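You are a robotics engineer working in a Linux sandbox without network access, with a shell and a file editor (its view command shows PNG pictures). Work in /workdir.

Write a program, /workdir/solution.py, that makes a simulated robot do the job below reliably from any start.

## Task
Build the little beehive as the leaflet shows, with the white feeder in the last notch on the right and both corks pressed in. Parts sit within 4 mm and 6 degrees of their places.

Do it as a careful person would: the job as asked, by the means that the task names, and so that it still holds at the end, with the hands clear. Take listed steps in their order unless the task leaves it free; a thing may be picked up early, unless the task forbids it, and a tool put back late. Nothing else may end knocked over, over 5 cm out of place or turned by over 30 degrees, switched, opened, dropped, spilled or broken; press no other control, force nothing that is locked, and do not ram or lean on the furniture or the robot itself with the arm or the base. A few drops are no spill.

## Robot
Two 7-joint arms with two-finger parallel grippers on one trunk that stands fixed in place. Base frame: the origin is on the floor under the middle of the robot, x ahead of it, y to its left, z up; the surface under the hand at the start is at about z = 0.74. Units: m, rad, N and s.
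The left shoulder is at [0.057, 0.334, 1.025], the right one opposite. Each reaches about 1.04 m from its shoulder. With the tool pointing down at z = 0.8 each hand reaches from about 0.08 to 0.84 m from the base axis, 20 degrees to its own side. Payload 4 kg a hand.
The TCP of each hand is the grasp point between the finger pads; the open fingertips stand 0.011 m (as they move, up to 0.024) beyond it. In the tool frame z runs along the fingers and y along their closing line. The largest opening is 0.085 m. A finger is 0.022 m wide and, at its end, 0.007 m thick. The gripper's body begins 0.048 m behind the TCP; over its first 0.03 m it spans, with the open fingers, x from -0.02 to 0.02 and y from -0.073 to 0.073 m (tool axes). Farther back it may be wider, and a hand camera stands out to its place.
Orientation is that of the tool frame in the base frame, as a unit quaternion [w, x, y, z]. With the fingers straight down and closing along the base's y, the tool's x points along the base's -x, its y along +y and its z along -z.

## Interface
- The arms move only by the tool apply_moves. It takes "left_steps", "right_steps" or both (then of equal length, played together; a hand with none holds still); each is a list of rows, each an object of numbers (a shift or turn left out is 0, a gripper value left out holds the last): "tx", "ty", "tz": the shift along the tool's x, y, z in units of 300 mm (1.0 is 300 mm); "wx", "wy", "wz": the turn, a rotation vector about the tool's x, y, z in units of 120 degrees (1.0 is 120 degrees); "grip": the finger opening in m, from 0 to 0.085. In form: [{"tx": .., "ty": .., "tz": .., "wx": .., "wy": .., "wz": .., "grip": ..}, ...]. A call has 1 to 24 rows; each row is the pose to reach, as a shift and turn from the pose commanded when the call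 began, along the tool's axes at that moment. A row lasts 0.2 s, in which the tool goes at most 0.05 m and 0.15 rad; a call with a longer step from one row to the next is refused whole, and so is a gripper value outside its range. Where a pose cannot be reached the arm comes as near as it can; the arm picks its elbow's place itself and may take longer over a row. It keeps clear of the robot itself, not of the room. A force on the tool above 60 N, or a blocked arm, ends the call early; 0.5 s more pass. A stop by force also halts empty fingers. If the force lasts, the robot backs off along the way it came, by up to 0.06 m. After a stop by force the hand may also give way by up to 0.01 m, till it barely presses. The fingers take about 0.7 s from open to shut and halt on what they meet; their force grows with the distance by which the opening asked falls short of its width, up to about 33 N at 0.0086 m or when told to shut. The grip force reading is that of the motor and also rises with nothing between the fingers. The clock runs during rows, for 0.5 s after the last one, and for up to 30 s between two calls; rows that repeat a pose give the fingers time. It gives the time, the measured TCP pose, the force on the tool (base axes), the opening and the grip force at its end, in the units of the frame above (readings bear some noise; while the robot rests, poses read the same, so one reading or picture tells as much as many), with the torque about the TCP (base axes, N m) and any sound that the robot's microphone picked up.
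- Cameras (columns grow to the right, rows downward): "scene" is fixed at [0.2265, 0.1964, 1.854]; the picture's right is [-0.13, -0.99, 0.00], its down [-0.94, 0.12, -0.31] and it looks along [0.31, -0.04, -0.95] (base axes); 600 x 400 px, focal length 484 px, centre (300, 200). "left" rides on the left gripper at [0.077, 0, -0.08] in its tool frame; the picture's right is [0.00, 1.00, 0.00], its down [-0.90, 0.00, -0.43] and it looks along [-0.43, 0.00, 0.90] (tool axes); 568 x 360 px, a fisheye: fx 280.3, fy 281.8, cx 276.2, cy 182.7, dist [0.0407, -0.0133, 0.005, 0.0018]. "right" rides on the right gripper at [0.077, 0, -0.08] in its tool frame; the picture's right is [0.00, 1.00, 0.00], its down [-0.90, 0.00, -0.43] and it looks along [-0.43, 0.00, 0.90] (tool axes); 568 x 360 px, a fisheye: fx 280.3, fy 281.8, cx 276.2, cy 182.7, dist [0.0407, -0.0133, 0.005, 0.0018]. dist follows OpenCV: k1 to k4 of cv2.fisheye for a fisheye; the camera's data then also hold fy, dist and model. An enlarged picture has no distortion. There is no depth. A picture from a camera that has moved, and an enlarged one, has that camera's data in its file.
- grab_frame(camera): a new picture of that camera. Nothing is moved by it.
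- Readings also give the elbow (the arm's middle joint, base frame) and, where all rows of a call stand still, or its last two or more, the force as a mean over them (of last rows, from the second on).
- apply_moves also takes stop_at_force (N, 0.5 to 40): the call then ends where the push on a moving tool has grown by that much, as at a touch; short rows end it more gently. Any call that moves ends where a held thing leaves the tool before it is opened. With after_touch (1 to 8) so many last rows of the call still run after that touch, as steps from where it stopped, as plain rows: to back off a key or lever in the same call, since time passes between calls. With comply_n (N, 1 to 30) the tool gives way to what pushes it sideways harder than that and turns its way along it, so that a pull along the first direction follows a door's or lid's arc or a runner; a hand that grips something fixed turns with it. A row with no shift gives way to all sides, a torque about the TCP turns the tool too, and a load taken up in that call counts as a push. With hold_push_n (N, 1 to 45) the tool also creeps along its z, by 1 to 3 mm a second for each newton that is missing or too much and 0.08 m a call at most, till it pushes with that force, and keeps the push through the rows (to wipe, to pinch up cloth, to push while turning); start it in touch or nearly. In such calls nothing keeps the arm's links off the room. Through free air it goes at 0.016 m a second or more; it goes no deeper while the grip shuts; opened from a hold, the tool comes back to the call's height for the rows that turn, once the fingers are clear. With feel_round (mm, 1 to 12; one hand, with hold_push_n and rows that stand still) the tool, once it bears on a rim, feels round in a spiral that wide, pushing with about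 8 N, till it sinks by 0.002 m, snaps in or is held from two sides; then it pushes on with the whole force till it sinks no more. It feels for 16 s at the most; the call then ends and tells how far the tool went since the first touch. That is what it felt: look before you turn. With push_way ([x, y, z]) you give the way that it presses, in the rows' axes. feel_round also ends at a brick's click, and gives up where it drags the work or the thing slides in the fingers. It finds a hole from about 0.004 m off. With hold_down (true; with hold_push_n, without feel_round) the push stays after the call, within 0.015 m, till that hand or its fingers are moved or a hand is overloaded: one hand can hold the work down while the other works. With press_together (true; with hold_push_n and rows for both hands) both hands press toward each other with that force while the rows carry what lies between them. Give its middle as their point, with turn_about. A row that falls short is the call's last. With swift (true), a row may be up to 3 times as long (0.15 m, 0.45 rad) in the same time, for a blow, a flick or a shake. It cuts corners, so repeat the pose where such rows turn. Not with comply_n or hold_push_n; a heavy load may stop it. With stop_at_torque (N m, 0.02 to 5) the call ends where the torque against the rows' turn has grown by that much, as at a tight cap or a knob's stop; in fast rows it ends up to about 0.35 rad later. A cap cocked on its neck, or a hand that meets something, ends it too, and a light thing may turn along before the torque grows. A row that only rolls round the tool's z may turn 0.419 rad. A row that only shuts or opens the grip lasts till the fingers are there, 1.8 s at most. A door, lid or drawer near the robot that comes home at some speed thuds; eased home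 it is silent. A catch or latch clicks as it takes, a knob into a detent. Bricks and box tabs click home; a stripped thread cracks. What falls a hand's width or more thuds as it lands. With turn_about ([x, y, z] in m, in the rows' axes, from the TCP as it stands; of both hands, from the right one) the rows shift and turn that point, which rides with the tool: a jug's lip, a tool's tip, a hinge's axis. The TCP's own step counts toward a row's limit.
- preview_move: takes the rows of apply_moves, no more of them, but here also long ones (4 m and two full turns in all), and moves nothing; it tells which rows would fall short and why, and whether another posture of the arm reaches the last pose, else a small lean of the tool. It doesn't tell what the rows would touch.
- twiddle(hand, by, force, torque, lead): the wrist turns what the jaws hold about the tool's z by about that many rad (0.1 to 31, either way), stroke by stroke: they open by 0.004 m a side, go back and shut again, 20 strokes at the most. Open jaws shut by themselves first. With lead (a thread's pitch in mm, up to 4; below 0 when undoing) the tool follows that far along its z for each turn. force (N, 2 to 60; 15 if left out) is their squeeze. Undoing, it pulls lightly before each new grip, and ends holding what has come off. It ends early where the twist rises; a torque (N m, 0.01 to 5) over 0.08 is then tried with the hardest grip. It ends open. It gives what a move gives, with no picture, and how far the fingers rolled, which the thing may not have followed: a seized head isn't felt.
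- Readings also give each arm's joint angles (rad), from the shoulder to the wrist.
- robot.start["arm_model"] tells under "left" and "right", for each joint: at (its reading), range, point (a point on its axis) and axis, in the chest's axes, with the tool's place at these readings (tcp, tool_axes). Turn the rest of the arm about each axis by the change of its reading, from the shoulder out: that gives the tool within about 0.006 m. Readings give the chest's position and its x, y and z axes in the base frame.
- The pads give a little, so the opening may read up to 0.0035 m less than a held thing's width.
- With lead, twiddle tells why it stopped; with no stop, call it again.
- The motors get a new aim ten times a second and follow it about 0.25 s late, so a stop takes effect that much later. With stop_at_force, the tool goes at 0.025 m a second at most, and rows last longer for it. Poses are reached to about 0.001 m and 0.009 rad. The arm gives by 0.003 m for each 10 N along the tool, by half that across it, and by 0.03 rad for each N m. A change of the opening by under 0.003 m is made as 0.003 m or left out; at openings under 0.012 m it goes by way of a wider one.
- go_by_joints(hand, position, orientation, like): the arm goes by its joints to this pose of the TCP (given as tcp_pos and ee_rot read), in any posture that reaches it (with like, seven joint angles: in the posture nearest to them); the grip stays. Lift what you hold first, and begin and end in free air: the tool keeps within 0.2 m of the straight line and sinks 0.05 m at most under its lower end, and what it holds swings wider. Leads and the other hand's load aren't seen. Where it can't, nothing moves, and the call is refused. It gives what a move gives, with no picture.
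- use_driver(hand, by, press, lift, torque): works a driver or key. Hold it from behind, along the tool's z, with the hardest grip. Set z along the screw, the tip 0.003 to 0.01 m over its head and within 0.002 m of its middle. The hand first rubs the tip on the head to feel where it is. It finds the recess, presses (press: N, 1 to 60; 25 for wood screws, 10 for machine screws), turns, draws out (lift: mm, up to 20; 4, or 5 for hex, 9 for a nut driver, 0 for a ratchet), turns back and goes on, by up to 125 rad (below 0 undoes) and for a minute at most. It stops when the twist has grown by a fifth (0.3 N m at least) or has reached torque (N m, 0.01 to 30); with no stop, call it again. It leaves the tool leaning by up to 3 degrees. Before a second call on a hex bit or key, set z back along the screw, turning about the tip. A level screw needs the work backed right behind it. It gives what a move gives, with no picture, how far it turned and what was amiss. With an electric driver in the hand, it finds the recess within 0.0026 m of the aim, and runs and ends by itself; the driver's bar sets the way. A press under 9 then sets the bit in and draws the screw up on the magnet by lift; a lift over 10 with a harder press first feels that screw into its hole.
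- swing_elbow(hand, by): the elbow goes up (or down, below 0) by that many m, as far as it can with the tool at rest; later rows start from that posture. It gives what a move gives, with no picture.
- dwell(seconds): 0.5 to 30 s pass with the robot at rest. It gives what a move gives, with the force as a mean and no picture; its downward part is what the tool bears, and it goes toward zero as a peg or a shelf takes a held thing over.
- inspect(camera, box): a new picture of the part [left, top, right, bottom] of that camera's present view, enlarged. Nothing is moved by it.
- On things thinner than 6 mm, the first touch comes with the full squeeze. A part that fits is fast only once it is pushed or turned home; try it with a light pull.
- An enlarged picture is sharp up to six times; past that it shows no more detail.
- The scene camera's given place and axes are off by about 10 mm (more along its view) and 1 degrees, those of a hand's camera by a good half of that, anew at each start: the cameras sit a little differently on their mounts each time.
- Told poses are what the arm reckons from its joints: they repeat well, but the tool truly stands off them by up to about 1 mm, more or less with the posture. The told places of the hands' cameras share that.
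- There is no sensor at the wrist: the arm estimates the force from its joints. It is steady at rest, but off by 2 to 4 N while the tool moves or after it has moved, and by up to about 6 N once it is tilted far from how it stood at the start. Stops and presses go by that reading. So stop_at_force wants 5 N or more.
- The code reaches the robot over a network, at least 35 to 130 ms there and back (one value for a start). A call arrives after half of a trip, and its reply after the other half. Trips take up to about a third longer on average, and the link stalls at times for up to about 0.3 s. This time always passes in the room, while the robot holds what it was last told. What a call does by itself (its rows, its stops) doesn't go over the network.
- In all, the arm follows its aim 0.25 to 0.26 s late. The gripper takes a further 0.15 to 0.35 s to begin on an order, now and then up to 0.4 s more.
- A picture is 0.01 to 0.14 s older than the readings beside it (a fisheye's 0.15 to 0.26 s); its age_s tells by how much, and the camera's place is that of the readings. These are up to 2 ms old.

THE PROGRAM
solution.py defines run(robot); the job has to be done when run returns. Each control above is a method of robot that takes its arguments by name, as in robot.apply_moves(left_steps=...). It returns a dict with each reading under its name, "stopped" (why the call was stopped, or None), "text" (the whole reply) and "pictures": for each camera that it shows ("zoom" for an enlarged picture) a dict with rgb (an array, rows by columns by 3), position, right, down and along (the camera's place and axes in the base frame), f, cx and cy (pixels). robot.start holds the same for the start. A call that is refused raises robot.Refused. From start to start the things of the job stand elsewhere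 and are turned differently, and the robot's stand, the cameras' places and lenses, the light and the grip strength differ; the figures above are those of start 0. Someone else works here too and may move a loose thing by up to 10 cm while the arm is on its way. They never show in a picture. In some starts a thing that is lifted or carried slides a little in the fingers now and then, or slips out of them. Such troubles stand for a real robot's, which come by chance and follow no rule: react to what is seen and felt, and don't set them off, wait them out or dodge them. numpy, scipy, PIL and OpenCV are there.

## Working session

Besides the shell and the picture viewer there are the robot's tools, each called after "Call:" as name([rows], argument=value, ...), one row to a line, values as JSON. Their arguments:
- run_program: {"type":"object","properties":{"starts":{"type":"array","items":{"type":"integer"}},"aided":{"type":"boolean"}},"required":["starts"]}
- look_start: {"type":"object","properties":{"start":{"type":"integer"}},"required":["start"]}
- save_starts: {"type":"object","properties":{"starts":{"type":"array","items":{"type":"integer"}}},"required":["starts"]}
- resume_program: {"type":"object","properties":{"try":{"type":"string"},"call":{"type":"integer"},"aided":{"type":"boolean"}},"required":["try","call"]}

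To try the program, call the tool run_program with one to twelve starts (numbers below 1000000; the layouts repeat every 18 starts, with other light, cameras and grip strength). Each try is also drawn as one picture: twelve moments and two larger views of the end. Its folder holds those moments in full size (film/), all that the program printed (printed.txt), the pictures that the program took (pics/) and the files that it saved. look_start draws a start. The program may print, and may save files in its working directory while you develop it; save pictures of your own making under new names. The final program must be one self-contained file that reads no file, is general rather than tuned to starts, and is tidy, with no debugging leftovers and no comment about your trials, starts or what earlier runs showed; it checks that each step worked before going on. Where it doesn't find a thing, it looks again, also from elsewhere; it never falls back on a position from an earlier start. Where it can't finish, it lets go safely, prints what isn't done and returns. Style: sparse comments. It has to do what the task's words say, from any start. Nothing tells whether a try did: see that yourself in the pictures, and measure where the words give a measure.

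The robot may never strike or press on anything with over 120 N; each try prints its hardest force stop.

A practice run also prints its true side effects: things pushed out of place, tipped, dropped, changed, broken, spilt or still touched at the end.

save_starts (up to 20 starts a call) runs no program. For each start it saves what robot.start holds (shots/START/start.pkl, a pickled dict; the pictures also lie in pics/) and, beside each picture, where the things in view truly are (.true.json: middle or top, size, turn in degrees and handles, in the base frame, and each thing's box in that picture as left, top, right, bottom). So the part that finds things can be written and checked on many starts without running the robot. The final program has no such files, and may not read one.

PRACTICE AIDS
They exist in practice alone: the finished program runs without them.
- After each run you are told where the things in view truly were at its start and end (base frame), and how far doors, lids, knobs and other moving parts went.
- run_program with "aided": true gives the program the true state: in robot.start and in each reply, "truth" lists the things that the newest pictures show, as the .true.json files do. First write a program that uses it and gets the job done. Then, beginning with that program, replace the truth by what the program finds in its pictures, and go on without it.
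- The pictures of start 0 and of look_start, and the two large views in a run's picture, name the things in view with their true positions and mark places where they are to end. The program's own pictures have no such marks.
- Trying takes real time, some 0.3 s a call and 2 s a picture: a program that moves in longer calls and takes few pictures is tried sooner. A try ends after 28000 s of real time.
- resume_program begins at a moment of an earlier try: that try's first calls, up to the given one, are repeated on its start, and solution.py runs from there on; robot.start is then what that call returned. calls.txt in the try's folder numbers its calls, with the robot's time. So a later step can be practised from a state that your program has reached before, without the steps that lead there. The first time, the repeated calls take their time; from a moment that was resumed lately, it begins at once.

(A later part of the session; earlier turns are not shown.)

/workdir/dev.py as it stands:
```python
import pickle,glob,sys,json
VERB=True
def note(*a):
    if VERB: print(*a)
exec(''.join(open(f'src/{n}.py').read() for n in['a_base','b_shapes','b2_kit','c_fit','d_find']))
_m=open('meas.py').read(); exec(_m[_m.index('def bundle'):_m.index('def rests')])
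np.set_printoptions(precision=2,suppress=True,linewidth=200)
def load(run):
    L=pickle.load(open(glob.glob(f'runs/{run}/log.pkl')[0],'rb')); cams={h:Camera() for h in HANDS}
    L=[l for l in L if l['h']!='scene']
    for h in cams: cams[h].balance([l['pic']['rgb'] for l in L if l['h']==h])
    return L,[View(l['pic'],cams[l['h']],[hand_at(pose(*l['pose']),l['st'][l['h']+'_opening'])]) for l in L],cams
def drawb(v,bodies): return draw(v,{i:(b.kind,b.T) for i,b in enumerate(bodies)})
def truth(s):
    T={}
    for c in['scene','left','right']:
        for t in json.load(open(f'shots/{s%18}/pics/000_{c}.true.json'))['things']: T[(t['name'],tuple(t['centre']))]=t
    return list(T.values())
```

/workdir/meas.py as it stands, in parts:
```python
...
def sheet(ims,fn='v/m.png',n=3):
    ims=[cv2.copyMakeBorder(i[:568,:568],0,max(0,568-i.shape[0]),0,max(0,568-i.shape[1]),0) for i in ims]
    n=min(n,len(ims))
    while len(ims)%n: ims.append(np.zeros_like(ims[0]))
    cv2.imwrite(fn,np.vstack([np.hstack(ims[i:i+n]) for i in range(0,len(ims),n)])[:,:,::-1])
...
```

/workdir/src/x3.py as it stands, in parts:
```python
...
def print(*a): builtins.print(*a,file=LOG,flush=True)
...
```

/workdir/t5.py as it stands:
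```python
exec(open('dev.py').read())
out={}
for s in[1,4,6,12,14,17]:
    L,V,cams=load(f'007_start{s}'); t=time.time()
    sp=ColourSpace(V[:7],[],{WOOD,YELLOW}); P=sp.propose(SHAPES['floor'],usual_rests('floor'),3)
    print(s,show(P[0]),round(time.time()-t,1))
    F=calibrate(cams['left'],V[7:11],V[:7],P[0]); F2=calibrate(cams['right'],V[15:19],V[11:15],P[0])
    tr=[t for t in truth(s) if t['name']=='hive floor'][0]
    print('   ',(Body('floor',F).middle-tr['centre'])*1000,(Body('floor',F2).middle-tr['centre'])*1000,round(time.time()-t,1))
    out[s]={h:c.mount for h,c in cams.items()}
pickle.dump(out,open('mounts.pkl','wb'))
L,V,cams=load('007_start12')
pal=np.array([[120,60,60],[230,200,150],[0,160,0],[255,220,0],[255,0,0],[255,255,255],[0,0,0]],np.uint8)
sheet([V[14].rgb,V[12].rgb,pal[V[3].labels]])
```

```bash
cd /workdir/src; cat c_fit.py d_find.py
```

```text
# ---------------------------------------------------------------- pictures

TABLE_HUE = np.array([0.35, 0.10])
HUES = ((TOP, 0.35, 0.10), (TOP, 0.47, 0.13), (TOP, 0.25, 0.07), (WOOD, 0.16, 0.26), (WOOD, 0.22, 0.36),
        (GREEN, -0.2, 0.28), (GREEN, -0.15, 0.45), (YELLOW, 0.2, 0.8), (RED, 0.75, 0.07), (WHITE, 0, 0),
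        (OTHER, 0.04, 0.16), (OTHER, -0.3, -0.03))


def hue_of(rgb):
    logs = np.log(rgb + 6.0)
    return logs[..., :2] - logs[..., 1:]


def hue_table():
    hues = np.array(HUES)
    grid = np.stack(np.meshgrid(*[np.arange(256) / 100 - 0.8] * 2, indexing="ij"), -1)
    return hues[np.linalg.norm(grid[..., None, :] - hues[:, 1:], axis=-1).argmin(-1), 0].astype(np.uint8)


HUE_TABLE = hue_table()


def pick(image, uv, how=cv2.INTER_LINEAR):
    return cv2.remap(image, np.asarray(uv, np.float32), None, how, borderMode=cv2.BORDER_REPLICATE)


class Camera:
    """What is learnt of a camera: its true pose in its told one, and its colour cast."""

    def __init__(self):
        self.mount, self.cast = np.eye(4), np.zeros(2)

    def balance(self, images):
        pixels = np.vstack([cv2.blur(image, (5, 5))[::5, ::5].reshape(-1, 3) for image in images])
        hues, centre = hue_of(pixels[pixels.max(1) > 60].astype(float)), TABLE_HUE + [0.03, 0]
        for radius in (0.16, 0.13, 0.1, 0.08, 0.06):
            near = np.linalg.norm(hues - centre, axis=1) < radius
            if near.any():
                centre = np.median(hues[near], axis=0)
        self.cast = centre - TABLE_HUE


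class Body:
    def __init__(self, kind, T, shape=None):
        self.kind, self.T, self.shape = kind, T, shape or SHAPES[kind]
        self.quality = 0.0

    @property
    def middle(self):
        return apply(self.T, self.shape.middle)

    def put(self, T):
        return Body(self.kind, T, self.shape)


class View:
    """A pinhole picture; blinds are the robot's own parts that may stand in it."""

    def __init__(self, picture, camera, blinds=()):
        self.rgb = picture["rgb"]
        self.f, self.centre = picture["f"], np.array([picture["cx"], picture["cy"]]) - 0.5
        u, _, vt = np.linalg.svd(np.array([picture["right"], picture["down"], picture["along"]]).T)
        self.told = pose(picture["position"], u @ vt)
        self.camera, self.blinds, self.slip = camera, list(blinds), np.eye(4)
        self.size = np.array(self.rgb.shape[1::-1])

    @property
    def T(self):
        return self.told @ self.camera.mount @ self.slip

    @cached_property
    def smooth(self):
        return cv2.GaussianBlur(self.rgb.astype(np.float32), (0, 0), 0.7)

    @cached_property
    def labels(self):
        soft = cv2.GaussianBlur(self.smooth, (0, 0), 0.9)
        index = np.clip((hue_of(soft) - self.camera.cast + 0.805) * 100, 0, 255).astype(np.uint8)
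        return np.where(soft.max(2) > 28, HUE_TABLE[index[..., 0], index[..., 1]], OTHER).astype(np.uint8)

    @cached_property
    def grain(self):
        """Edge strength and direction as a double-angle vector, sharp and blurred."""
        gx, gy = (cv2.Sobel(self.smooth, cv2.CV_32F, *d, scale=0.125) for d in ((1, 0), (0, 1)))
        field = np.dstack([(gx * gx - gy * gy).sum(2), 2 * (gx * gy).sum(2)])
        field /= np.linalg.norm(field, axis=2, keepdims=True) + 90
        return field, cv2.GaussianBlur(field, (0, 0), 2.5)

    def project(self, points):
        c = apply(inv(self.T), points)
        return c[..., :2] / np.maximum(c[..., 2:], 1e-3) * self.f + self.centre

    def within(self, uv, border=3):
        return ((uv > border) & (uv < self.size - 1 - border)).all(-1)

    def scale(self, point):
        return self.f / max(0.05, apply(inv(self.T), point)[2])

    def sees(self, points, bodies):
        eye = self.T[:3, 3]
        seen = self.within(self.project(points))
        if not seen.any():
            return seen
        middle = points.mean(0)
        spread = np.linalg.norm(points - middle, axis=1).max()
        for grow, group in ((-2e-5, bodies), (0.002, self.blinds)):
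            for body in group:
                if seen.any() and segment_distance(body.middle, eye, middle) < body.shape.radius + spread:
                    back = inv(body.T)
                    seen[seen] = ~body.shape.hides(apply(back, eye), apply(back, points[seen]), grow)
        return seen

    def cover(self, bodies):
        mask = np.zeros(self.rgb.shape[:2], np.uint8)
        for body in bodies:
            corners = apply(body.T, body.shape.corners)
            ahead = (apply(inv(self.T), corners)[..., 2] > 0.01).all(1)
            for box in self.project(corners[ahead]):
                cv2.fillConvexPoly(mask, cv2.convexHull(box.round().astype(np.int32)), 1)
        return cv2.dilate(mask, np.ones((5, 5), np.uint8)) > 0

    def edges_of(self, body, others):
        """The body's edge points that this picture should show clear of other edges."""
        points, ways = apply(body.T, body.shape.edge), body.shape.way @ body.T[:3, :3].T
        rows = np.flatnonzero(self.sees(points, [body, *others]))
        if len(rows) < 3:
            return rows[:0]
        points, ways = points[rows], ways[rows]
        uv = self.project(points)
        tangent = self.project(points + MM * ways) - uv
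        length = np.linalg.norm(tangent, axis=1)
        tangent = unit(tangent)
        i, j = cKDTree(uv).query_pairs(max(4.0, 2.5 * np.median(length)), output_type="ndarray").T
        d = uv[j] - uv[i]
        close = np.abs(d[:, 0] * tangent[i, 1] - d[:, 1] * tangent[i, 0]) < 3
        close &= np.abs((tangent[i] * tangent[j]).sum(1)) > 0.9
        close &= np.linalg.norm(np.cross(points[j] - points[i], ways[i]), axis=1) > 1.4 * MM
        depth = np.linalg.norm(points - self.T[:3, 3], axis=1)
        i, j = i[close], j[close]
        blurred = length * depth / self.f < 0.2 * MM
        blurred[np.where(depth[i] - points[i, 2] > depth[j] - points[j, 2], i, j)] = True
        return rows[~blurred]

    def faces_of(self, body, others):
        points = apply(body.T, body.shape.face)
        facing = (unit(self.T[:3, 3] - points) * (body.shape.normal @ body.T[:3, :3].T)).sum(1)
        rows = thin(np.flatnonzero((facing > 0.2) & (body.shape.tint != OTHER)), 120)
        return rows[self.sees(points[rows], [body, *others])] if len(rows) else rows

    def find_edges(self, points, ways, reach):
        """For each edge point: the picture's normal, and the offset and strength of the likeliest edge along it."""
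        uv = self.project(points)
        tangent = self.project(points + MM * ways) - uv
        length = np.linalg.norm(tangent, axis=1, keepdims=True)
        normal = unit(tangent)[:, ::-1] * [-1, 1]
        tangent = unit(tangent) * np.clip(length, 0.7, 3)
        steps = np.arange(-np.ceil(reach) - 2, np.ceil(reach) + 2.5)
        grid = uv[:, None] + steps[:, None] * normal[:, None]
        profile = sum(pick(self.smooth, grid + k * tangent[:, None], cv2.INTER_CUBIC) for k in (-0.8, 0, 0.8)) / 3
        slope = np.linalg.norm(profile[:, 2:] - profile[:, :-2], axis=2) / 2
        before, here, after = slope[:, :-2], slope[:, 1:-1], slope[:, 2:]
        merit = ((here >= before) & (here > after) & (here > 3)) * np.sqrt(np.minimum(here, 30))
        merit = merit * np.exp(-(steps[2:-2] / reach) ** 2)
        best = np.arange(len(uv)), merit.argmax(1)
        bend = np.minimum(before[best] - 2 * here[best] + after[best], -1e-6)
        offset = steps[2:-2][best[1]] + np.clip((before[best] - after[best]) / (2 * bend), -0.5, 0.5)
        return normal, offset, here[best] * (merit[best] > 0)

    def agreement(self, points, ways, blurred):
        uv = self.project(points)
        t = unit(self.project(points + MM * ways) - uv)
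        g = pick(self.grain[blurred], uv)
        return g[..., 0] * (t[..., 1] ** 2 - t[..., 0] ** 2) - g[..., 1] * 2 * t[..., 0] * t[..., 1]


# ---------------------------------------------------------------- fitting shapes to pictures

def best_views(body, views, others, count):
    points = apply(body.T, thin(body.shape.face, 30))
    shares = np.array([v.sees(points, others).mean() for v in views])
    merit = shares * np.sqrt([v.scale(body.middle) for v in views])
    rays = unit(np.array([v.T[:3, 3] for v in views]) - body.middle)
    chosen = []
    while len(chosen) < count and (merit * (shares > 0.25)).max() > 0:
        k = (merit * (shares > 0.25)).argmax()
        chosen.append(views[k])
        merit *= np.minimum(1, np.linalg.norm(rays - rays[k], axis=1) / 0.35 + 0.3)
        merit[k] = 0
    return chosen


def quality(body, views, others=()):
    """How well the pictures bear out the body's edges and colours, from 0 to 1."""
    edges, colours = [], []
    for view in views:
        rows = view.edges_of(body, others)
        if len(rows):
            points, ways = apply(body.T, body.shape.edge[rows]), body.shape.way[rows] @ body.T[:3, :3].T
            reach = max(2, 1.5 * MM * view.scale(body.middle))
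            _, offset, strength = view.find_edges(points, ways, reach)
            aligned = np.clip(view.agreement(points[None], ways[None], False)[0] * 4, 0, 1)
            edges.append(aligned * (strength > 0) * np.exp(-(1.5 * offset / reach) ** 2))
        rows = view.faces_of(body, others)
        if len(rows):
            uv = view.project(apply(body.T, body.shape.face[rows]))
            colours.append(pick(view.labels, uv[None], cv2.INTER_NEAREST)[0] == body.shape.tint[rows])
    if not edges or not colours:
        return 0.0
    edges = np.concatenate(edges)
    return edges.sum() / (len(edges) + 8) * min(1, np.concatenate(colours).mean() / 0.8)


def polish(body, views, others, spread, axes=np.eye(3), pivot=None, rounds=5):
    """Random search for the pose whose edges and colours agree best; spread is its range about the given axes."""
    rng = np.random.default_rng(0)
    pivot = body.middle if pivot is None else pivot
    shape, start = body.shape, body.T
    shown = [(v, thin(v.edges_of(body, others), 90), thin(v.faces_of(body, others), 40)) for v in views]
    shown = [(v, e, f) for v, e, f in shown if len(e) and len(f)]
    if not shown:
        return
    spread = np.array(spread, float)
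    elite = np.zeros((1, 6))
    for k in range(rounds):
        fresh = elite[rng.integers(len(elite), size=220)] + rng.normal(size=(220, 6)) * spread * 0.55 ** k
        steps = np.vstack([elite, fresh])
        turns = Rotation.from_rotvec(steps[:, 3:] @ axes.T).as_matrix().transpose(0, 2, 1)
        shifts = (pivot + steps[:, :3] @ axes.T)[:, None]
        score = 0
        for view, e, f in shown:
            points = (apply(start, shape.edge[e]) - pivot) @ turns + shifts
            ways = shape.way[e] @ start[:3, :3].T @ turns
            uv = view.project((apply(start, shape.face[f]) - pivot) @ turns + shifts)
            tints = pick(view.labels, uv, cv2.INTER_NEAREST) == shape.tint[f]
            score = score + len(e) * (view.agreement(points, ways, k < rounds - 2).mean(1) + 0.6 * tints.mean(1))
        elite = steps[np.argsort(-score)[:8]]
    body.T = nudged(start, np.r_[axes @ elite[0, :3], axes @ elite[0, 3:]], pivot)


class Belief:
    """What is known of a body before a fit: a pose, and its doubt about a pivot along given axes."""

    def __init__(self, body, doubt, axes=np.eye(3), pivot=None, T=None):
        self.body, self.doubt, self.axes = body, np.array(doubt, float), axes
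        self.T = body.T if T is None else T
        self.pivot = apply(self.T, body.shape.middle) if pivot is None else pivot

    def rows(self):
        D = self.T @ inv(self.body.T)
        weigh = np.kron(np.eye(2), self.axes.T) / self.doubt[:, None]
        return weigh, weigh @ np.r_[apply(D, self.pivot) - self.pivot, rotvec(D)]


def fit(beliefs, views, others=(), reaches=(3, 2, 1.2, 0.8, 0.8), loose=None):
    """Draws the bodies' edges onto the pictures' edges; loose gives the doubt of pictures that may move as well."""
    loose = loose or {}
    column = {id(x): 6 * k for k, x in enumerate([*beliefs, *loose])}
    bodies = [b.body for b in beliefs]
    others = [b for b in others if b not in bodies]
    size, shown = 6 * len(column), []
    for k, reach in enumerate(reaches):
        if k in (0, len(reaches) // 2):
            shown = [(b, v, v.edges_of(b.body, [x for x in bodies if x is not b.body] + others))
                     for b in beliefs for v in views]
        H, g = np.zeros((size, size)), np.zeros(size)

        def add(keys, J, r):
            index = np.concatenate([column[id(key)] + np.arange(6) for key in keys])
            H[np.ix_(index, index)] += J.T @ J
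            g[index] += J.T @ r
        for belief, view, rows in shown:
            if len(rows) < 3:
                continue
            body, C = belief.body, view.T
            points = apply(body.T, body.shape.edge[rows])
            c = apply(inv(C), points)
            pixels = max(1.8, reach * MM * view.f / np.median(c[:, 2]))
            normal, offset, strength = view.find_edges(points, body.shape.way[rows] @ body.T[:3, :3].T, pixels)
            weight = np.minimum(strength / 15, 1) / np.sqrt(1 + (offset / (0.3 * pixels)) ** 2) / (0.8 * pixels)
            local = np.c_[normal, -(normal * c[:, :2]).sum(1) / c[:, 2]] * (weight * view.f / c[:, 2])[:, None]
            world = local @ C[:3, :3].T
            J = np.c_[world, np.cross(points - belief.pivot, world)]
            if view in loose:
                add((belief, view), np.c_[J, -local, -np.cross(c, local)], weight * offset)
            else:
                add((belief,), J, weight * offset)
        for belief in beliefs:
            add((belief,), *belief.rows())
        for view, doubt in loose.items():
            weigh = np.diag(1 / np.repeat(doubt, 3))
            add((view,), weigh, -weigh @ np.r_[view.slip[:3, 3], rotvec(view.slip)])
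        step = np.linalg.solve(H, g).reshape(-1, 6)
        for belief, d in zip(beliefs, step):
            belief.body.T = nudged(belief.body.T, d, belief.pivot)
        for view, d in zip(loose, step[len(beliefs):]):
            view.slip = view.slip @ pose(d[:3], rot(d[3:]))


class ColourSpace:
    """For each cell over the table, the share of pictures that show a colour there, known bodies left aside."""

    def __init__(self, views, known, colours, cell=0.004):
        self.cell, self.origin = cell, np.array([0.1, -0.7, TABLE])
        nx, ny, nz = (np.array([1.05, 1.5, 0.18]) / cell).astype(int)
        counts = {c: np.zeros((nz, ny, nx), np.uint8) for c in colours}
        total = np.zeros((nz, ny, nx), np.uint8)
        for view in views:
            labels = np.where(view.cover([*known, *view.blinds]), 255, view.labels).astype(np.uint8)
            P = np.array([[view.f, 0, view.centre[0]], [0, view.f, view.centre[1]], [0, 0, 1]]) @ inv(view.T)[:3]
            for k in range(nz):
                H = np.c_[P[:, :2] * cell, P @ np.r_[self.origin + EZ * k * cell, 1]]
                layer = cv2.warpPerspective(labels, H, (nx, ny), flags=cv2.INTER_NEAREST | cv2.WARP_INVERSE_MAP,
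                                            borderValue=255)
                total[k] += layer != 255
                for c in colours:
                    counts[c][k] += layer == c
        self.share = {c: counts[c] / (total + np.float32(0.7)) for c in colours}

    def propose(self, shape, rests, count):
        """The likeliest poses of a shape; rests are the poses it may have over the origin."""
        main = np.bincount(shape.tint).argmax()
        likely = ndimage.maximum_filter(self.share[main].max(0) > 0.45, int(2 * shape.half.min() / self.cell) + 3)
        stride = 1 if shape.radius < 0.1 else 2
        ys, xs = (stride * a for a in np.nonzero(ndimage.binary_fill_holes(likely)[::stride, ::stride]))
        if not len(xs):
            return []
        nz, ny, nx = self.share[main].shape
        found = []
        for rest in rests:
            normals = shape.normal @ rest[:3, :3].T
            inner = thin(np.flatnonzero((normals[:, 2] > -0.3) & (shape.tint != OTHER)), 60)
            outer = shape.face + 0.009 * shape.normal
            outer = thin(outer[(np.abs(normals[:, 2]) < 0.75) & ~shape.inside(outer)], 40)
            points = apply(rest, np.vstack([shape.face[inner] - 0.001 * shape.normal[inner], outer]))
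            cells = np.round((points - EZ * TABLE) / self.cell).astype(int)
            offsets = (np.clip(cells[:, 2], 0, nz - 1) * ny + cells[:, 1]) * nx + cells[:, 0]
            tints = np.r_[shape.tint[inner], [main] * len(outer)]
            weights = np.r_[np.full(len(inner), 1 / len(inner)), np.full(len(outer), -0.7 / len(outer))]

            def scores(spots, rows):
                return sum(weights[r] * self.share[tints[r]].take(spots + offsets[r], mode="clip") for r in rows)
            spots = ys * nx + xs
            spots = spots[scores(spots, range(0, len(inner), 8)) > 0.3 / 8]
            score = scores(spots, range(len(offsets)))
            for k in np.argsort(-score)[:150]:
                found.append((score[k], spots[k] % nx, spots[k] // nx, rest))
        found.sort(key=lambda f: -f[0])
        poses = []
        for score, x, y, rest in found[:6000]:
            T = shifted(rest, np.r_[self.origin[:2] + self.cell * np.array([x, y]), 0])
            if len(poses) == count or score < 0.15:
                break
            if all(norm(apply(T, shape.middle) - apply(P, shape.middle)) > 0.022 for P in poses):
                poses.append(T)
        return poses


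# ---------------------------------------------------------------- finding the things

COUNTS = {"floor": 1, "roof": 1, "leaflet": 1, "screen": 1, "front": 1, "back": 1, "side": 2, "feeder": 1, "stand": 1,
          "frame": 5, "strip": 1, "rack": 1, "post": 4, "cork": 2, "gate": 1}
FIXTURES = ("leaflet", "stand", "strip", "rack")
LEVEL = (0.005, 0.005, 0.001, 0.004, 0.004, 0.05)
FREE = (0.005, 0.005, 0.005, 0.08, 0.08, 0.08)
SEEN = 0.45


def spins(count, span=2 * PI, tilt=(0, 0, 0)):
    return [rot(EZ * span * k / count) @ rot(tilt) for k in range(count)]


def resting(kind, rotations, heights=(0,)):
    shape = SHAPES[kind]
    return [pose(np.r_[-(R @ shape.middle)[:2], TABLE + h * MM - (shape.corners @ R[2]).min()], R)
            for R in rotations for h in heights]


def usual_rests(kind):
    if kind == "post":
        return resting(kind, spins(6, PI / 2), (0, 16)) + resting(kind, spins(30, PI, EX * PI / 2))
    if kind == "gate":
        return resting(kind, spins(24, tilt=-EX * PI / 2) + spins(24, tilt=EX * 1.29) + spins(24, tilt=EY * PI / 2))
    if kind == "leaflet":
        return resting(kind, spins(72, tilt=EX * 0.9))
    if kind == "cork":
        return resting(kind, spins(1))
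    height = {"side": 6, "back": 6, "front": 6, "frame": 16, "feeder": 16}.get(kind, 0)
    return resting(kind, spins(90) if kind == "floor" else spins(45, PI), (height,))


def odd_rests(kind):
    if kind == "post":
        leans = [R @ rot(EZ * roll) for tilt in np.arange(0.17, 1.5, 0.17) for roll in (0, PI / 4)
                 for R in spins(int(30 * np.sin(tilt)), tilt=EX * tilt)]
        return resting(kind, leans) + resting(kind, spins(30, PI, EX * PI / 2), (DECK,))
    return []


def look_alikes(body):
    """Poses in which the body has much the same outline."""
    turns = {"post": [rot(EX * flip) @ R for flip in (0, PI) for R in spins(4)], "front": spins(2),
             "gate": [rot(EX * flip) @ R for flip in (0, PI) for R in spins(2)]}.get(body.kind, spins(1))
    middle = {"post": [0, 0, 0.06], "gate": [0, -0.0015, 0.034]}.get(body.kind, [0, 0, 0])
    return [body.T @ pose(middle - R @ middle, R) for R in turns]


def doubt_of(kind):
    return FREE if kind in ("post", "gate", "side", "back", "front") else LEVEL


def settle(body, views, others, wide=1.0):
    """Brings a rough pose onto the pictures, and picks the best of its look-alikes."""
    near = [b for b in others if norm(b.middle - body.middle) < b.shape.radius + body.shape.radius + 0.12]
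    views = best_views(body, views, near, 5)
    if not views:
        body.quality = 0.0
        return body
    swing = min(0.12, 0.005 / body.shape.radius)
    level = doubt_of(body.kind) is LEVEL
    spread = np.array([0.004, 0.004, 0.001, 0, 0, swing] if level else [0.004] * 3 + [swing] * 3)
    polish(body, views, near, spread * wide)
    trials = [body.put(T) for T in look_alikes(body)]
    for trial in trials:
        if len(trials) > 1:
            polish(trial, views, near, [0.002, 0.002, 0.004, 0.04, 0.04, 0.15], trial.T[:3, :3], rounds=4)
        fit([Belief(trial, doubt_of(body.kind))], views, near, (2.5, 1.5, 1.2))
        trial.quality = quality(trial, views, near)
    best = max(trials, key=lambda t: t.quality)
    body.T, body.quality = best.T, best.quality
    return body


def clashes(body, others):
    points = apply(body.T, thin(body.shape.face - 0.002 * body.shape.normal, 150))
    for other in others:
        local = np.abs(apply(inv(other.T), points) - other.shape.middle)
        if other.kind == body.kind and (local < other.shape.half).all(1).mean() > 0.15:
            return True
        if other.kind != "leaflet" and other.shape.inside(apply(inv(other.T), points)).mean() > 0.12:
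            return True
    return points[:, 2].min() < TABLE - 0.005


def search(kind, count, views, known):
    """Finds up to count more things of a kind among the known ones."""
    shape, found = SHAPES[kind], []
    for rests in (usual_rests, odd_rests):
        if len(found) == count or not rests(kind):
            break
        hidden = [b for b in known + found if (b.kind, kind) != ("stand", "frame")]
        space = ColourSpace(views, hidden, set(shape.tint.tolist()))
        trials = []
        for T in space.propose(shape, rests(kind), 2 * count + 3):
            trial = Body(kind, T)
            sure = [t for t in trials if t.quality > 0.62]
            if len(sure) + len(found) == count:
                break
            if not clashes(trial, sure) and not clashes(settle(trial, views, known + found + sure), known + found + sure):
                trials.append(trial)
        for trial in sorted(trials, key=lambda t: -t.quality):
            if trial.quality > SEEN and len(found) < count and not clashes(trial, found):
                found.append(trial)
        note("search", kind, [(round(t.quality, 2), t.middle.round(3).tolist()) for t in trials])  # DEV
    return found


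def floor_in(view, T):
    """The floor's pose in the camera's own frame, if this picture shows it well."""
    body = Body("floor", T)
    if view.sees(apply(T, thin(body.shape.face, 80)), []).mean() < 0.55:
        return None
    polish(body, [view], [], [0.009, 0.009, 0.004, 0, 0, 0.03], rounds=6)
    fit([Belief(body, [0.02] * 6)], [view], reaches=(4, 3, 2, 1.5, 1, 1))
    return inv(view.T) @ body.T if quality(body, [view]) > 0.55 else None


def calibrate(camera, rolled, others, floor):
    """Learns the camera's mount from pictures of the floor; those in rolled differ only by a roll of the wrist."""
    rolled, others = ([(v.told, T) for v in group for T in [floor_in(v, floor)] if T is not None]
                      for group in (rolled, others))
    if len(rolled) < 2:
        return None

    def unpack(x):
        return (pose(x[:3], rot(x[3:6])), pose([x[6], x[7], TABLE], rot(EZ * x[8])), pose(x[9:12], rot(x[12:])))

    def misfit(x):
        mount, place, sag = unpack(x)
        errors = [x[:6] / 0.01, x[9:] / np.repeat([0.001, 0.003], 3)]
        for group, seen_at, doubt in ((rolled, place @ sag, (0.0002, 0.0015)), (others, place, (0.0015, 0.004))):
            for told, T in group:
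                D = inv(seen_at) @ told @ mount @ T
                errors.append(np.r_[D[:3, 3], rotvec(D)] / np.repeat(doubt, 3))
        return np.concatenate(errors)
    start = np.r_[np.zeros(6), floor[:2, 3], yaw_of(floor), np.zeros(6)]
    result = least_squares(misfit, start, loss="soft_l1", x_scale=0.001)
    camera.mount, place, _ = unpack(result.x)
    note("calibrated", len(rolled), len(others), (result.x * 1000).round(1), result.fun.std().round(2))  # DEV
    return place
```

```bash
cd /workdir/src; cat dev.py dev0.py t5.py meas.py x2.py; ls /workdir/*.py
```

```text
import numpy as np, time, pickle, cv2
from scipy.spatial.transform import Rotation as Rot
def Rq(q): return Rot.from_quat([q[1],q[2],q[3],q[0]]).as_matrix()
def qR(R):
    q=Rot.from_matrix(R).as_quat(); return [float(q[3]),*map(float,q[:3])]
def rv(v): return Rot.from_rotvec(v).as_matrix()
def rz(a): return rv([0,0,a])
def ry(a): return rv([0,a,0])
def rx(a): return rv([a,0,0])
DOWN=np.diag([1.,-1,-1])   # camera on far side
CAMP=np.array([0.077,0,-0.08]); CAMA=np.array([-0.43,0,0.903])
class Kin:
    def __init__(s,m,chest):
        s.q0=np.array(m['at']); s.lim=np.array(m['range']); s.P=np.array(m['point'])+chest; s.A=np.array(m['axis']); s.A/=np.linalg.norm(s.A,axis=1)[:,None]
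        s.p=np.array(m['tcp'])+chest; s.R=np.array(m['tool_axes']).T
    def fk(s,q):
        R=np.eye(3);t=np.zeros(3);A=[];P=[]
        for i in range(7):
            A.append(R@s.A[i]);P.append(R@s.P[i]+t)
            Ri=cv2.Rodrigues(s.A[i]*(q[i]-s.q0[i]))[0]
            t=t+R@(s.P[i]-Ri@s.P[i]);R=R@Ri
        return R@s.p+t,R@s.R,np.array(A),np.array(P)
    def ik(s,p,R,q):
        q=np.array(q,float)
        for it in range(60):
            p1,R1,A,P=s.fk(q)
            e=np.r_[p-p1,0.3*Rot.from_matrix(R@R1.T).as_rotvec()]
            if np.linalg.norm(e)<1e-4: return q
            J=np.vstack([np.cross(A,p1-P).T,0.3*A.T])
            d=J.T@np.linalg.solve(J@J.T+1e-4*np.eye(6),e)
            q=np.clip(q+d*min(1,0.4/np.abs(d).max()),s.lim[:,0]+0.05,s.lim[:,1]-0.05)
class B:
    def __init__(s,robot):
        s.r=robot; s.st=robot.start; s.log=[]
        if 'arm_model' in s.st: s.kin={h:Kin(s.st['arm_model'][h],np.array(s.st['chest position'])) for h in('left','right')}
    def pose(s,h): return np.array(s.st[h+'_tcp_pos']),Rq(s.st[h+'_ee_rot'])
    def go(s,h,p,R,grip=None,step=0.045,**k):
        while True:
            p0,R0=s.pose(h); d=R0.T@(np.array(p)-p0); w=Rot.from_matrix(R0.T@R).as_rotvec()
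            n=int(max(np.linalg.norm(d)/step,np.linalg.norm(w)/0.14))+1
            rows=[]
            for i in range(1,min(n,24)+1):
                r=dict(zip(['tx','ty','tz','wx','wy','wz'],map(float,np.r_[d/0.3,w/np.radians(120)]*i/n)))
                if grip is not None: r['grip']=grip
                rows.append(r)
            t=time.time()
            s.st=s.r.apply_moves(**{h+'_steps':rows},**k)
            s.rep('go',h,p,R,t)
            if n<=24 or s.st['stopped']: break
    def grip(s,h,g):
        s.st=s.r.apply_moves(**{h+'_steps':[dict(grip=g)]}); print('grip',g,s.st[h+'_opening'],s.st[h+'_grip_force'],s.st[h+'_contact_force'],s.st['clock'])
    def rep(s,tag,h,p,R,t):
        p1,R1=s.pose(h)
        extra={k:v for k,v in s.st.items() if not k.startswith(('left_','right_','chest','text','pictures','truth','clock','stopped')) and 'allow' not in k}
        print(tag,h,round(time.time()-t,1),s.st['clock'],p1,np.round((p1-p)*1000,1),np.round(Rot.from_matrix(R1@R.T).as_rotvec(),3),s.st['stopped'],s.st[h+'_joint angles'],s.st[h+'_contact_force'],s.st[h+'_opening'],extra)
    def jgo(s,h,p,R):
        p=np.array(p,float); k=s.kin[h]; best=None
        sh=k.P[1]; az=np.arctan2(p[1]-sh[1],p[0]-sh[0])*k.A[0][2]
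        for q7 in(-2,0,2):
            q=k.ik(p,R,[az,0.5,0,1.5,0,1.1,q7])
            if q is not None:
                c=abs(q[2])+abs(q[4])
                if best is None or c<best[0]: best=(c,q)
        if best is None: print('no ik',p); return False
        t=time.time()
        try: s.st=s.r.go_by_joints(hand=h,position=p.tolist(),orientation=qR(R),like=best[1].tolist())
        except s.r.Refused as e: print('refused',e); return False
        s.rep('jgo',h,p,R,t); print('   like',np.round(best[1],2)); return True
    def view(s,h,tgt,dist,yaw,tilt,f,tag):
        R=rz(yaw)@DOWN@ry(0.445-tilt)
        p=np.array(tgt)-R@CAMA*dist-R@CAMP
        p0,R0=s.pose(h)
        if p0[2]<0.97: s.go(h,[p0[0],p0[1],0.98],R0)
        if not s.jgo(h,[p[0],p[1],max(p[2],0.98)],R): return
        s.go(h,p,R)
        for ff in np.atleast_1d(f): s.zoom(h,ff,tag)
    def zoom(s,h,f,tag,c=(276,183)):
        th=np.arctan(284/f); w=280*th*0.93
        s.snap(h,[int(max(0,c[0]-w)),int(max(0,c[1]-w*0.6)),int(min(568,c[0]+w)),int(min(360,c[1]+w*0.6))],tag)
    def snap(s,h,box=None,tag=''):
        r=s.r.inspect(camera=h,box=box) if box else s.r.grab_frame(camera=h)
        p=dict(r['pictures']['zoom' if box else h])
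        print('pic',len(s.log),tag,p['f'],p['cx'],p['cy'],box)
        s.log.append(dict(tag=tag,h=h,pic=p,pose=s.pose(h) if h!='scene' else None,st={k:v for k,v in s.st.items() if k!='pictures'},truth=r.get('truth')))
    def save(s): pickle.dump(s.log,open('log.pkl','wb')); print('done')
import builtins
LOG=open('log.txt','w')
def print(*a): builtins.print(*a,file=LOG,flush=True)
def run(robot):
    t0=time.time()
    b=B(robot); pi=np.pi
    fl=[t for t in robot.start['truth'] if t['name']=='hive floor'][0]
    a=np.radians(fl['yaw']); F=np.array(fl['centre'])+0.018*np.array([-np.sin(a),np.cos(a),0])
    b.jgo('right',[0.3,-0.5,1.08],DOWN)
    for h,s,cams in[('left',1,[(0.3,0.52),(0.52,0.6),(0.74,0.5),(0.52,0.38),(0.76,0.25),(0.32,0.25),(0.55,0.12)]),('right',-1,[(0.36,-0.4),(0.62,-0.35),(0.36,-0.12),(0.68,-0.08)])]:
        for c in cams:
            yaw=np.arctan2(c[1]-s*0.334,c[0]-0.057)
            R=rz(yaw)@DOWN@ry(0.35)
            p=np.array([*c,1.2])-R@CAMP
            if b.jgo(h,p,R):
                time.sleep(0.3)
                b.snap(h,[116,60,436,250],'survey')
        az=np.arctan2(F[1]-s*0.334,F[0]-0.057); d=np.hypot(F[1]-s*0.334,F[0]-0.057)
        p=np.array([0.057+min(d,0.64)*np.cos(az),s*0.334+min(d,0.64)*np.sin(az),1.0])
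        b.jgo(h,p,rz(az-0.75*pi)@DOWN)
        for k in range(4):
            if k: b.st=robot.apply_moves(**{h+'_steps':[dict(wz=-0.75*min(i,4)/4) for i in range(1,6)]}); b.rep('roll',h,p,DOWN,0)
            time.sleep(0.3)
            b.snap(h,[136,120,416,290],'cal')
        b.jgo(h,[0.3,s*0.5,1.08],DOWN)
    b.snap('scene',None,'scene')
    b.save(); builtins.print(round(time.time()-t0))
/workdir/dev.py
/workdir/meas.py
/workdir/mont.py
/workdir/sheet.py
/workdir/solution.py
/workdir/t1.py
/workdir/t2.py
/workdir/t3.py
/workdir/t4.py
/workdir/t5.pycat: dev.py: No such file or directory
cat: t5.py: No such file or directory
cat: meas.py: No such file or directory
```

```bash
cd /workdir; cat dev.py t5.py meas.py mont.py
```

```text
import pickle,glob,sys,json
VERB=True
def note(*a):
    if VERB: print(*a)
exec(''.join(open(f'src/{n}.py').read() for n in['a_base','b_shapes','b2_kit','c_fit','d_find']))
_m=open('meas.py').read(); exec(_m[_m.index('def bundle'):_m.index('def rests')])
np.set_printoptions(precision=2,suppress=True,linewidth=200)
def load(run):
    L=pickle.load(open(glob.glob(f'runs/{run}/log.pkl')[0],'rb')); cams={h:Camera() for h in HANDS}
    L=[l for l in L if l['h']!='scene']
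    for h in cams: cams[h].balance([l['pic']['rgb'] for l in L if l['h']==h])
    return L,[View(l['pic'],cams[l['h']],[hand_at(pose(*l['pose']),l['st'][l['h']+'_opening'])]) for l in L],cams
def drawb(v,bodies): return draw(v,{i:(b.kind,b.T) for i,b in enumerate(bodies)})
def truth(s):
    T={}
    for c in['scene','left','right']:
        for t in json.load(open(f'shots/{s%18}/pics/000_{c}.true.json'))['things']: T[(t['name'],tuple(t['centre']))]=t
    return list(T.values())
exec(open('dev.py').read())
out={}
for s in[1,4,6,12,14,17]:
    L,V,cams=load(f'007_start{s}'); t=time.time()
    sp=ColourSpace(V[:7],[],{WOOD,YELLOW}); P=sp.propose(SHAPES['floor'],usual_rests('floor'),3)
    print(s,show(P[0]),round(time.time()-t,1))
    F=calibrate(cams['left'],V[7:11],V[:7],P[0]); F2=calibrate(cams['right'],V[15:19],V[11:15],P[0])
    tr=[t for t in truth(s) if t['name']=='hive floor'][0]
    print('   ',(Body('floor',F).middle-tr['centre'])*1000,(Body('floor',F2).middle-tr['centre'])*1000,round(time.time()-t,1))
    out[s]={h:c.mount for h,c in cams.items()}
pickle.dump(out,open('mounts.pkl','wb'))
L,V,cams=load('007_start12')
pal=np.array([[120,60,60],[230,200,150],[0,160,0],[255,220,0],[255,0,0],[255,255,255],[0,0,0]],np.uint8)
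sheet([V[14].rgb,V[12].rgb,pal[V[3].labels]])
import pickle,glob,sys
exec(''.join(open(f'src/{n}.py').read() for n in['a_base','b_shapes','m0','c_fit']))
np.set_printoptions(precision=2,suppress=True,linewidth=160)
def fingers(o): return Shape(sum([block(OTHER,12,(s*o/2,s*(o/2+9)),(-30,13+(85-o)/7))+block(OTHER,19,(s*o/2,s*(o/2+33)),(-70,-22)) for s in(1,-1)],[]),pitch=0)
def load(run,mounts):
    L=pickle.load(open(glob.glob(f'runs/{run}*/log.pkl')[0],'rb'))
    for h in mounts:
        if any(l['h']==h for l in L): mounts[h].balance([l['pic']['rgb'] for l in L if l['h']==h])
    return L,[View(l['pic'],mounts[l['h']],[Body('f',pose(*l['pose']),fingers(l['st'][l['h']+'_opening']*1000))] if l['h']!='scene' else []) for l in L]
def bundle(things,obs,V,mounts,reaches,cal=True,dims=False,pv=(0.0005,0.001),verbose=True):
    """things: name->[shape name,T]; obs: (thing,view idx)"""
    names=list(things); cams=list(mounts); vs=sorted({v for _,v in obs})
    for v in vs:
        if not hasattr(V[v],'told0'): V[v].told0=V[v].told.copy()
    for it,reach in enumerate(reaches):
        cols={}; 
        def col(k,n=1):
            if k not in cols: cols[k]=sum(c[1] for c in cols.values()),n
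            return cols[k][0]
        rows=[]
        for t,vi in obs:
            v=V[vi]; sh=SHAPES[things[t][0]]; T=things[t][1]
            P=apply(T,sh.edge); W=sh.way@T[:3,:3].T
            m=v.edges_of(Body(*things[t]),[Body(*x) for k,x in things.items() if k!=t])
            if len(m)<5: continue
            P=P[m];W=W[m]
            C=v.T; c=apply(inv(C),P); rpx=max(2,reach*MM*v.f/np.median(c[:,2]))
            n,off,st=v.find_edges(P,W,rpx)
            g=np.c_[n,-(n*c[:,:2]).sum(1)/c[:,2]]*(v.f/c[:,2:]); gw=g@C[:3,:3].T
            w=np.minimum(st/15,1)/(1+(off/(rpx*0.3))**2)/max(0.5,rpx*.3)**2/8
            blocks=[(col(('t',t),6),np.c_[gw,np.cross(P-T[:3,3],gw)]),(col(('v',vi),6),-np.c_[g,np.cross(c,g)])]
            if cal: blocks.append((col(('c',v.camera),6),-np.c_[g,np.cross(c,g)]))
            if dims and it>=len(reaches)-2:
                gl=gw@T[:3,:3]; E=sh.edge[m]; Wl=sh.way[m]
                for a in range(3):
                    for val in np.unique(np.r_[sh.lo[:,a],sh.hi[:,a]].round(6)):
                        k=(np.abs(E[:,a]-val)<1e-6)&(np.abs(Wl[:,a])<1e-6)
                        if k.any(): blocks.append((col(('d',things[t][0],a,round(val*1000,2))),(gl[:,a]*k)[:,None]))
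            rows.append((blocks,off,w,st))
        N=sum(c[1] for c in cols.values()); H=np.zeros((N,N)); b=np.zeros(N)
        for blocks,off,w,st in rows:
            idx=np.concatenate([np.arange(c,c+J.shape[1]) for c,J in blocks]); J=np.hstack([J for c,J in blocks])
            H[np.ix_(idx,idx)]+=J.T@(J*w[:,None]); b[idx]+=J.T@(w*off)
        for k,(c,n) in cols.items():
            e=np.zeros(n)
            if k[0]=='t':
                T=things[k[1]][1]; s=np.array([.02,.02,.02,.1,.1,.1])
                if k[1] in FLAT: s[2:5]=1e-5; e[2]=FLAT[k[1]]-T[2,3]
            if k[0]=='v': s=np.repeat(pv,3); D=inv(V[k[1]].told)@V[k[1]].told0; e=np.r_[D[:3,3],rotvec(D)]
            if k[0]=='c': s=np.repeat([.02,.03],3)
            if k[0]=='d': s=np.array([.002])
            H[c:c+n,c:c+n]+=np.diag(1/s**2); b[c:c+n]+=e/s**2
        x=np.linalg.solve(H,b); D={}
        for k,(c,n) in cols.items():
            d=x[c:c+n]
            if k[0]=='t': things[k[1]][1]=nudged(things[k[1]][1],d,things[k[1]][1][:3,3])
            if k[0]=='v': V[k[1]].told=V[k[1]].told@pose(d[:3],rot(d[3:]))
            if k[0]=='c': k[1].mount=k[1].mount@pose(d[:3],rot(d[3:]))
            if k[0]=='d' and H[c,c]>1/0.0004**2: D.setdefault((k[1],'xyz'[k[2]]),[]).append((k[3],k[3]+d[0]*1000))
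    if verbose:
        o=np.concatenate([r[1][r[3]>8] for r in rows]); print('med resid px',np.median(np.abs(o)))
        for k in sorted(D): print(*k,' '.join(f'{a:g}>{b:.2f}' for a,b in sorted(D[k])))
def draw(v,things):
    im=v.rgb.copy()
    for s,T in things.values():
        P=apply(T,SHAPES[s].edge); m=v.sees(P,[Body(s,TT) for s,TT in things.values()])
        for u in v.project(P[m]): cv2.circle(im,tuple((u*16).round().astype(int)),10,(0,0,255),-1,cv2.LINE_AA,4)
    return im
def sheet(ims,fn='v/m.png',n=3):
    ims=[cv2.copyMakeBorder(i[:568,:568],0,max(0,568-i.shape[0]),0,max(0,568-i.shape[1]),0) for i in ims]
    n=min(n,len(ims))
    while len(ims)%n: ims.append(np.zeros_like(ims[0]))
    cv2.imwrite(fn,np.vstack([np.hstack(ims[i:i+n]) for i in range(0,len(ims),n)])[:,:,::-1])
def onplane(v,uv,z):
    d=v.T[:3,:3]@np.r_[(np.array(uv)-v.centre)/v.f,1]; return v.T[:3,3]+d*(z-v.T[2,3])/d[2]
def tri(*a):
    A=np.zeros((3,3));b=np.zeros(3)
    for v,uv in a:
        d=unit(v.T[:3,:3]@np.r_[(np.array(uv)-v.centre)/v.f,1]); M=np.eye(3)-np.outer(d,d);A+=M;b+=M@v.T[:3,3]
    return np.linalg.solve(A,b)
def show(T): return f"{T[:3,3]*1000} {np.degrees(Rotation.from_matrix(T[:3,:3]).as_euler('ZYX'))}"
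FLAT={'floor':.74,'screen':.74,'roof':.74}

def rests(kind,Rs,zs=(0,)):
    sh=SHAPES[kind]; out=[]
    for R in Rs:
        for z in zs:
            m=R@sh.middle; out.append(pose([-m[0],-m[1],TABLE+z-(sh.corners@R.T)[...,2].min()],R))
    return out
def yaws(n,span=2*PI,R=np.eye(3)): return [rot(EZ*a)@R for a in np.arange(n)*span/n]
import sys,pickle,cv2,numpy as np,glob
L=pickle.load(open(glob.glob(f'runs/{sys.argv[1]}*/log.pkl')[0],'rb'))
ids=[int(a) for a in sys.argv[2:]]
ims=[]
for i in ids:
    im=np.zeros((568,568,3),np.uint8); a=L[i]['pic']['rgb'][:568,:568]; im[:a.shape[0],:a.shape[1]]=a
    cv2.putText(im,f"{i} {L[i]['tag']}",(5,20),0,0.6,(255,255,0),2); ims.append(im)
n=min(3,len(ims)) if len(ims)!=4 else 2
while len(ims)%n: ims.append(np.zeros_like(ims[0]))
cv2.imwrite('v/m.png',np.vstack([np.hstack(ims[i:i+n]) for i in range(0,len(ims),n)])[:,:,::-1])
```

View /workdir/start0/pics/000_scene.png

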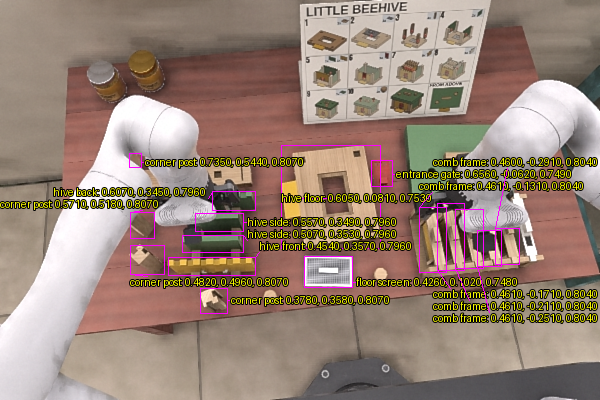

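```bash
cd /workdir; cat > t5.py <<'E'
exec(open('dev.py').read())
pal=np.array([[120,60,60],[230,200,150],[0,160,0],[255,220,0],[255,0,0],[255,255,255],[0,0,0]],np.uint8)
L,V,cams=load('007_start1')
print([c.cast for c in cams.values()])
sheet([V[6].rgb,V[3].rgb,V[13].rgb,pal[V[6].labels],pal[V[3].labels],pal[V[13].labels]])
E
python3 t5.py
```

```text
[array([0.06, 0.05]), array([0.02, 0.06])]
```

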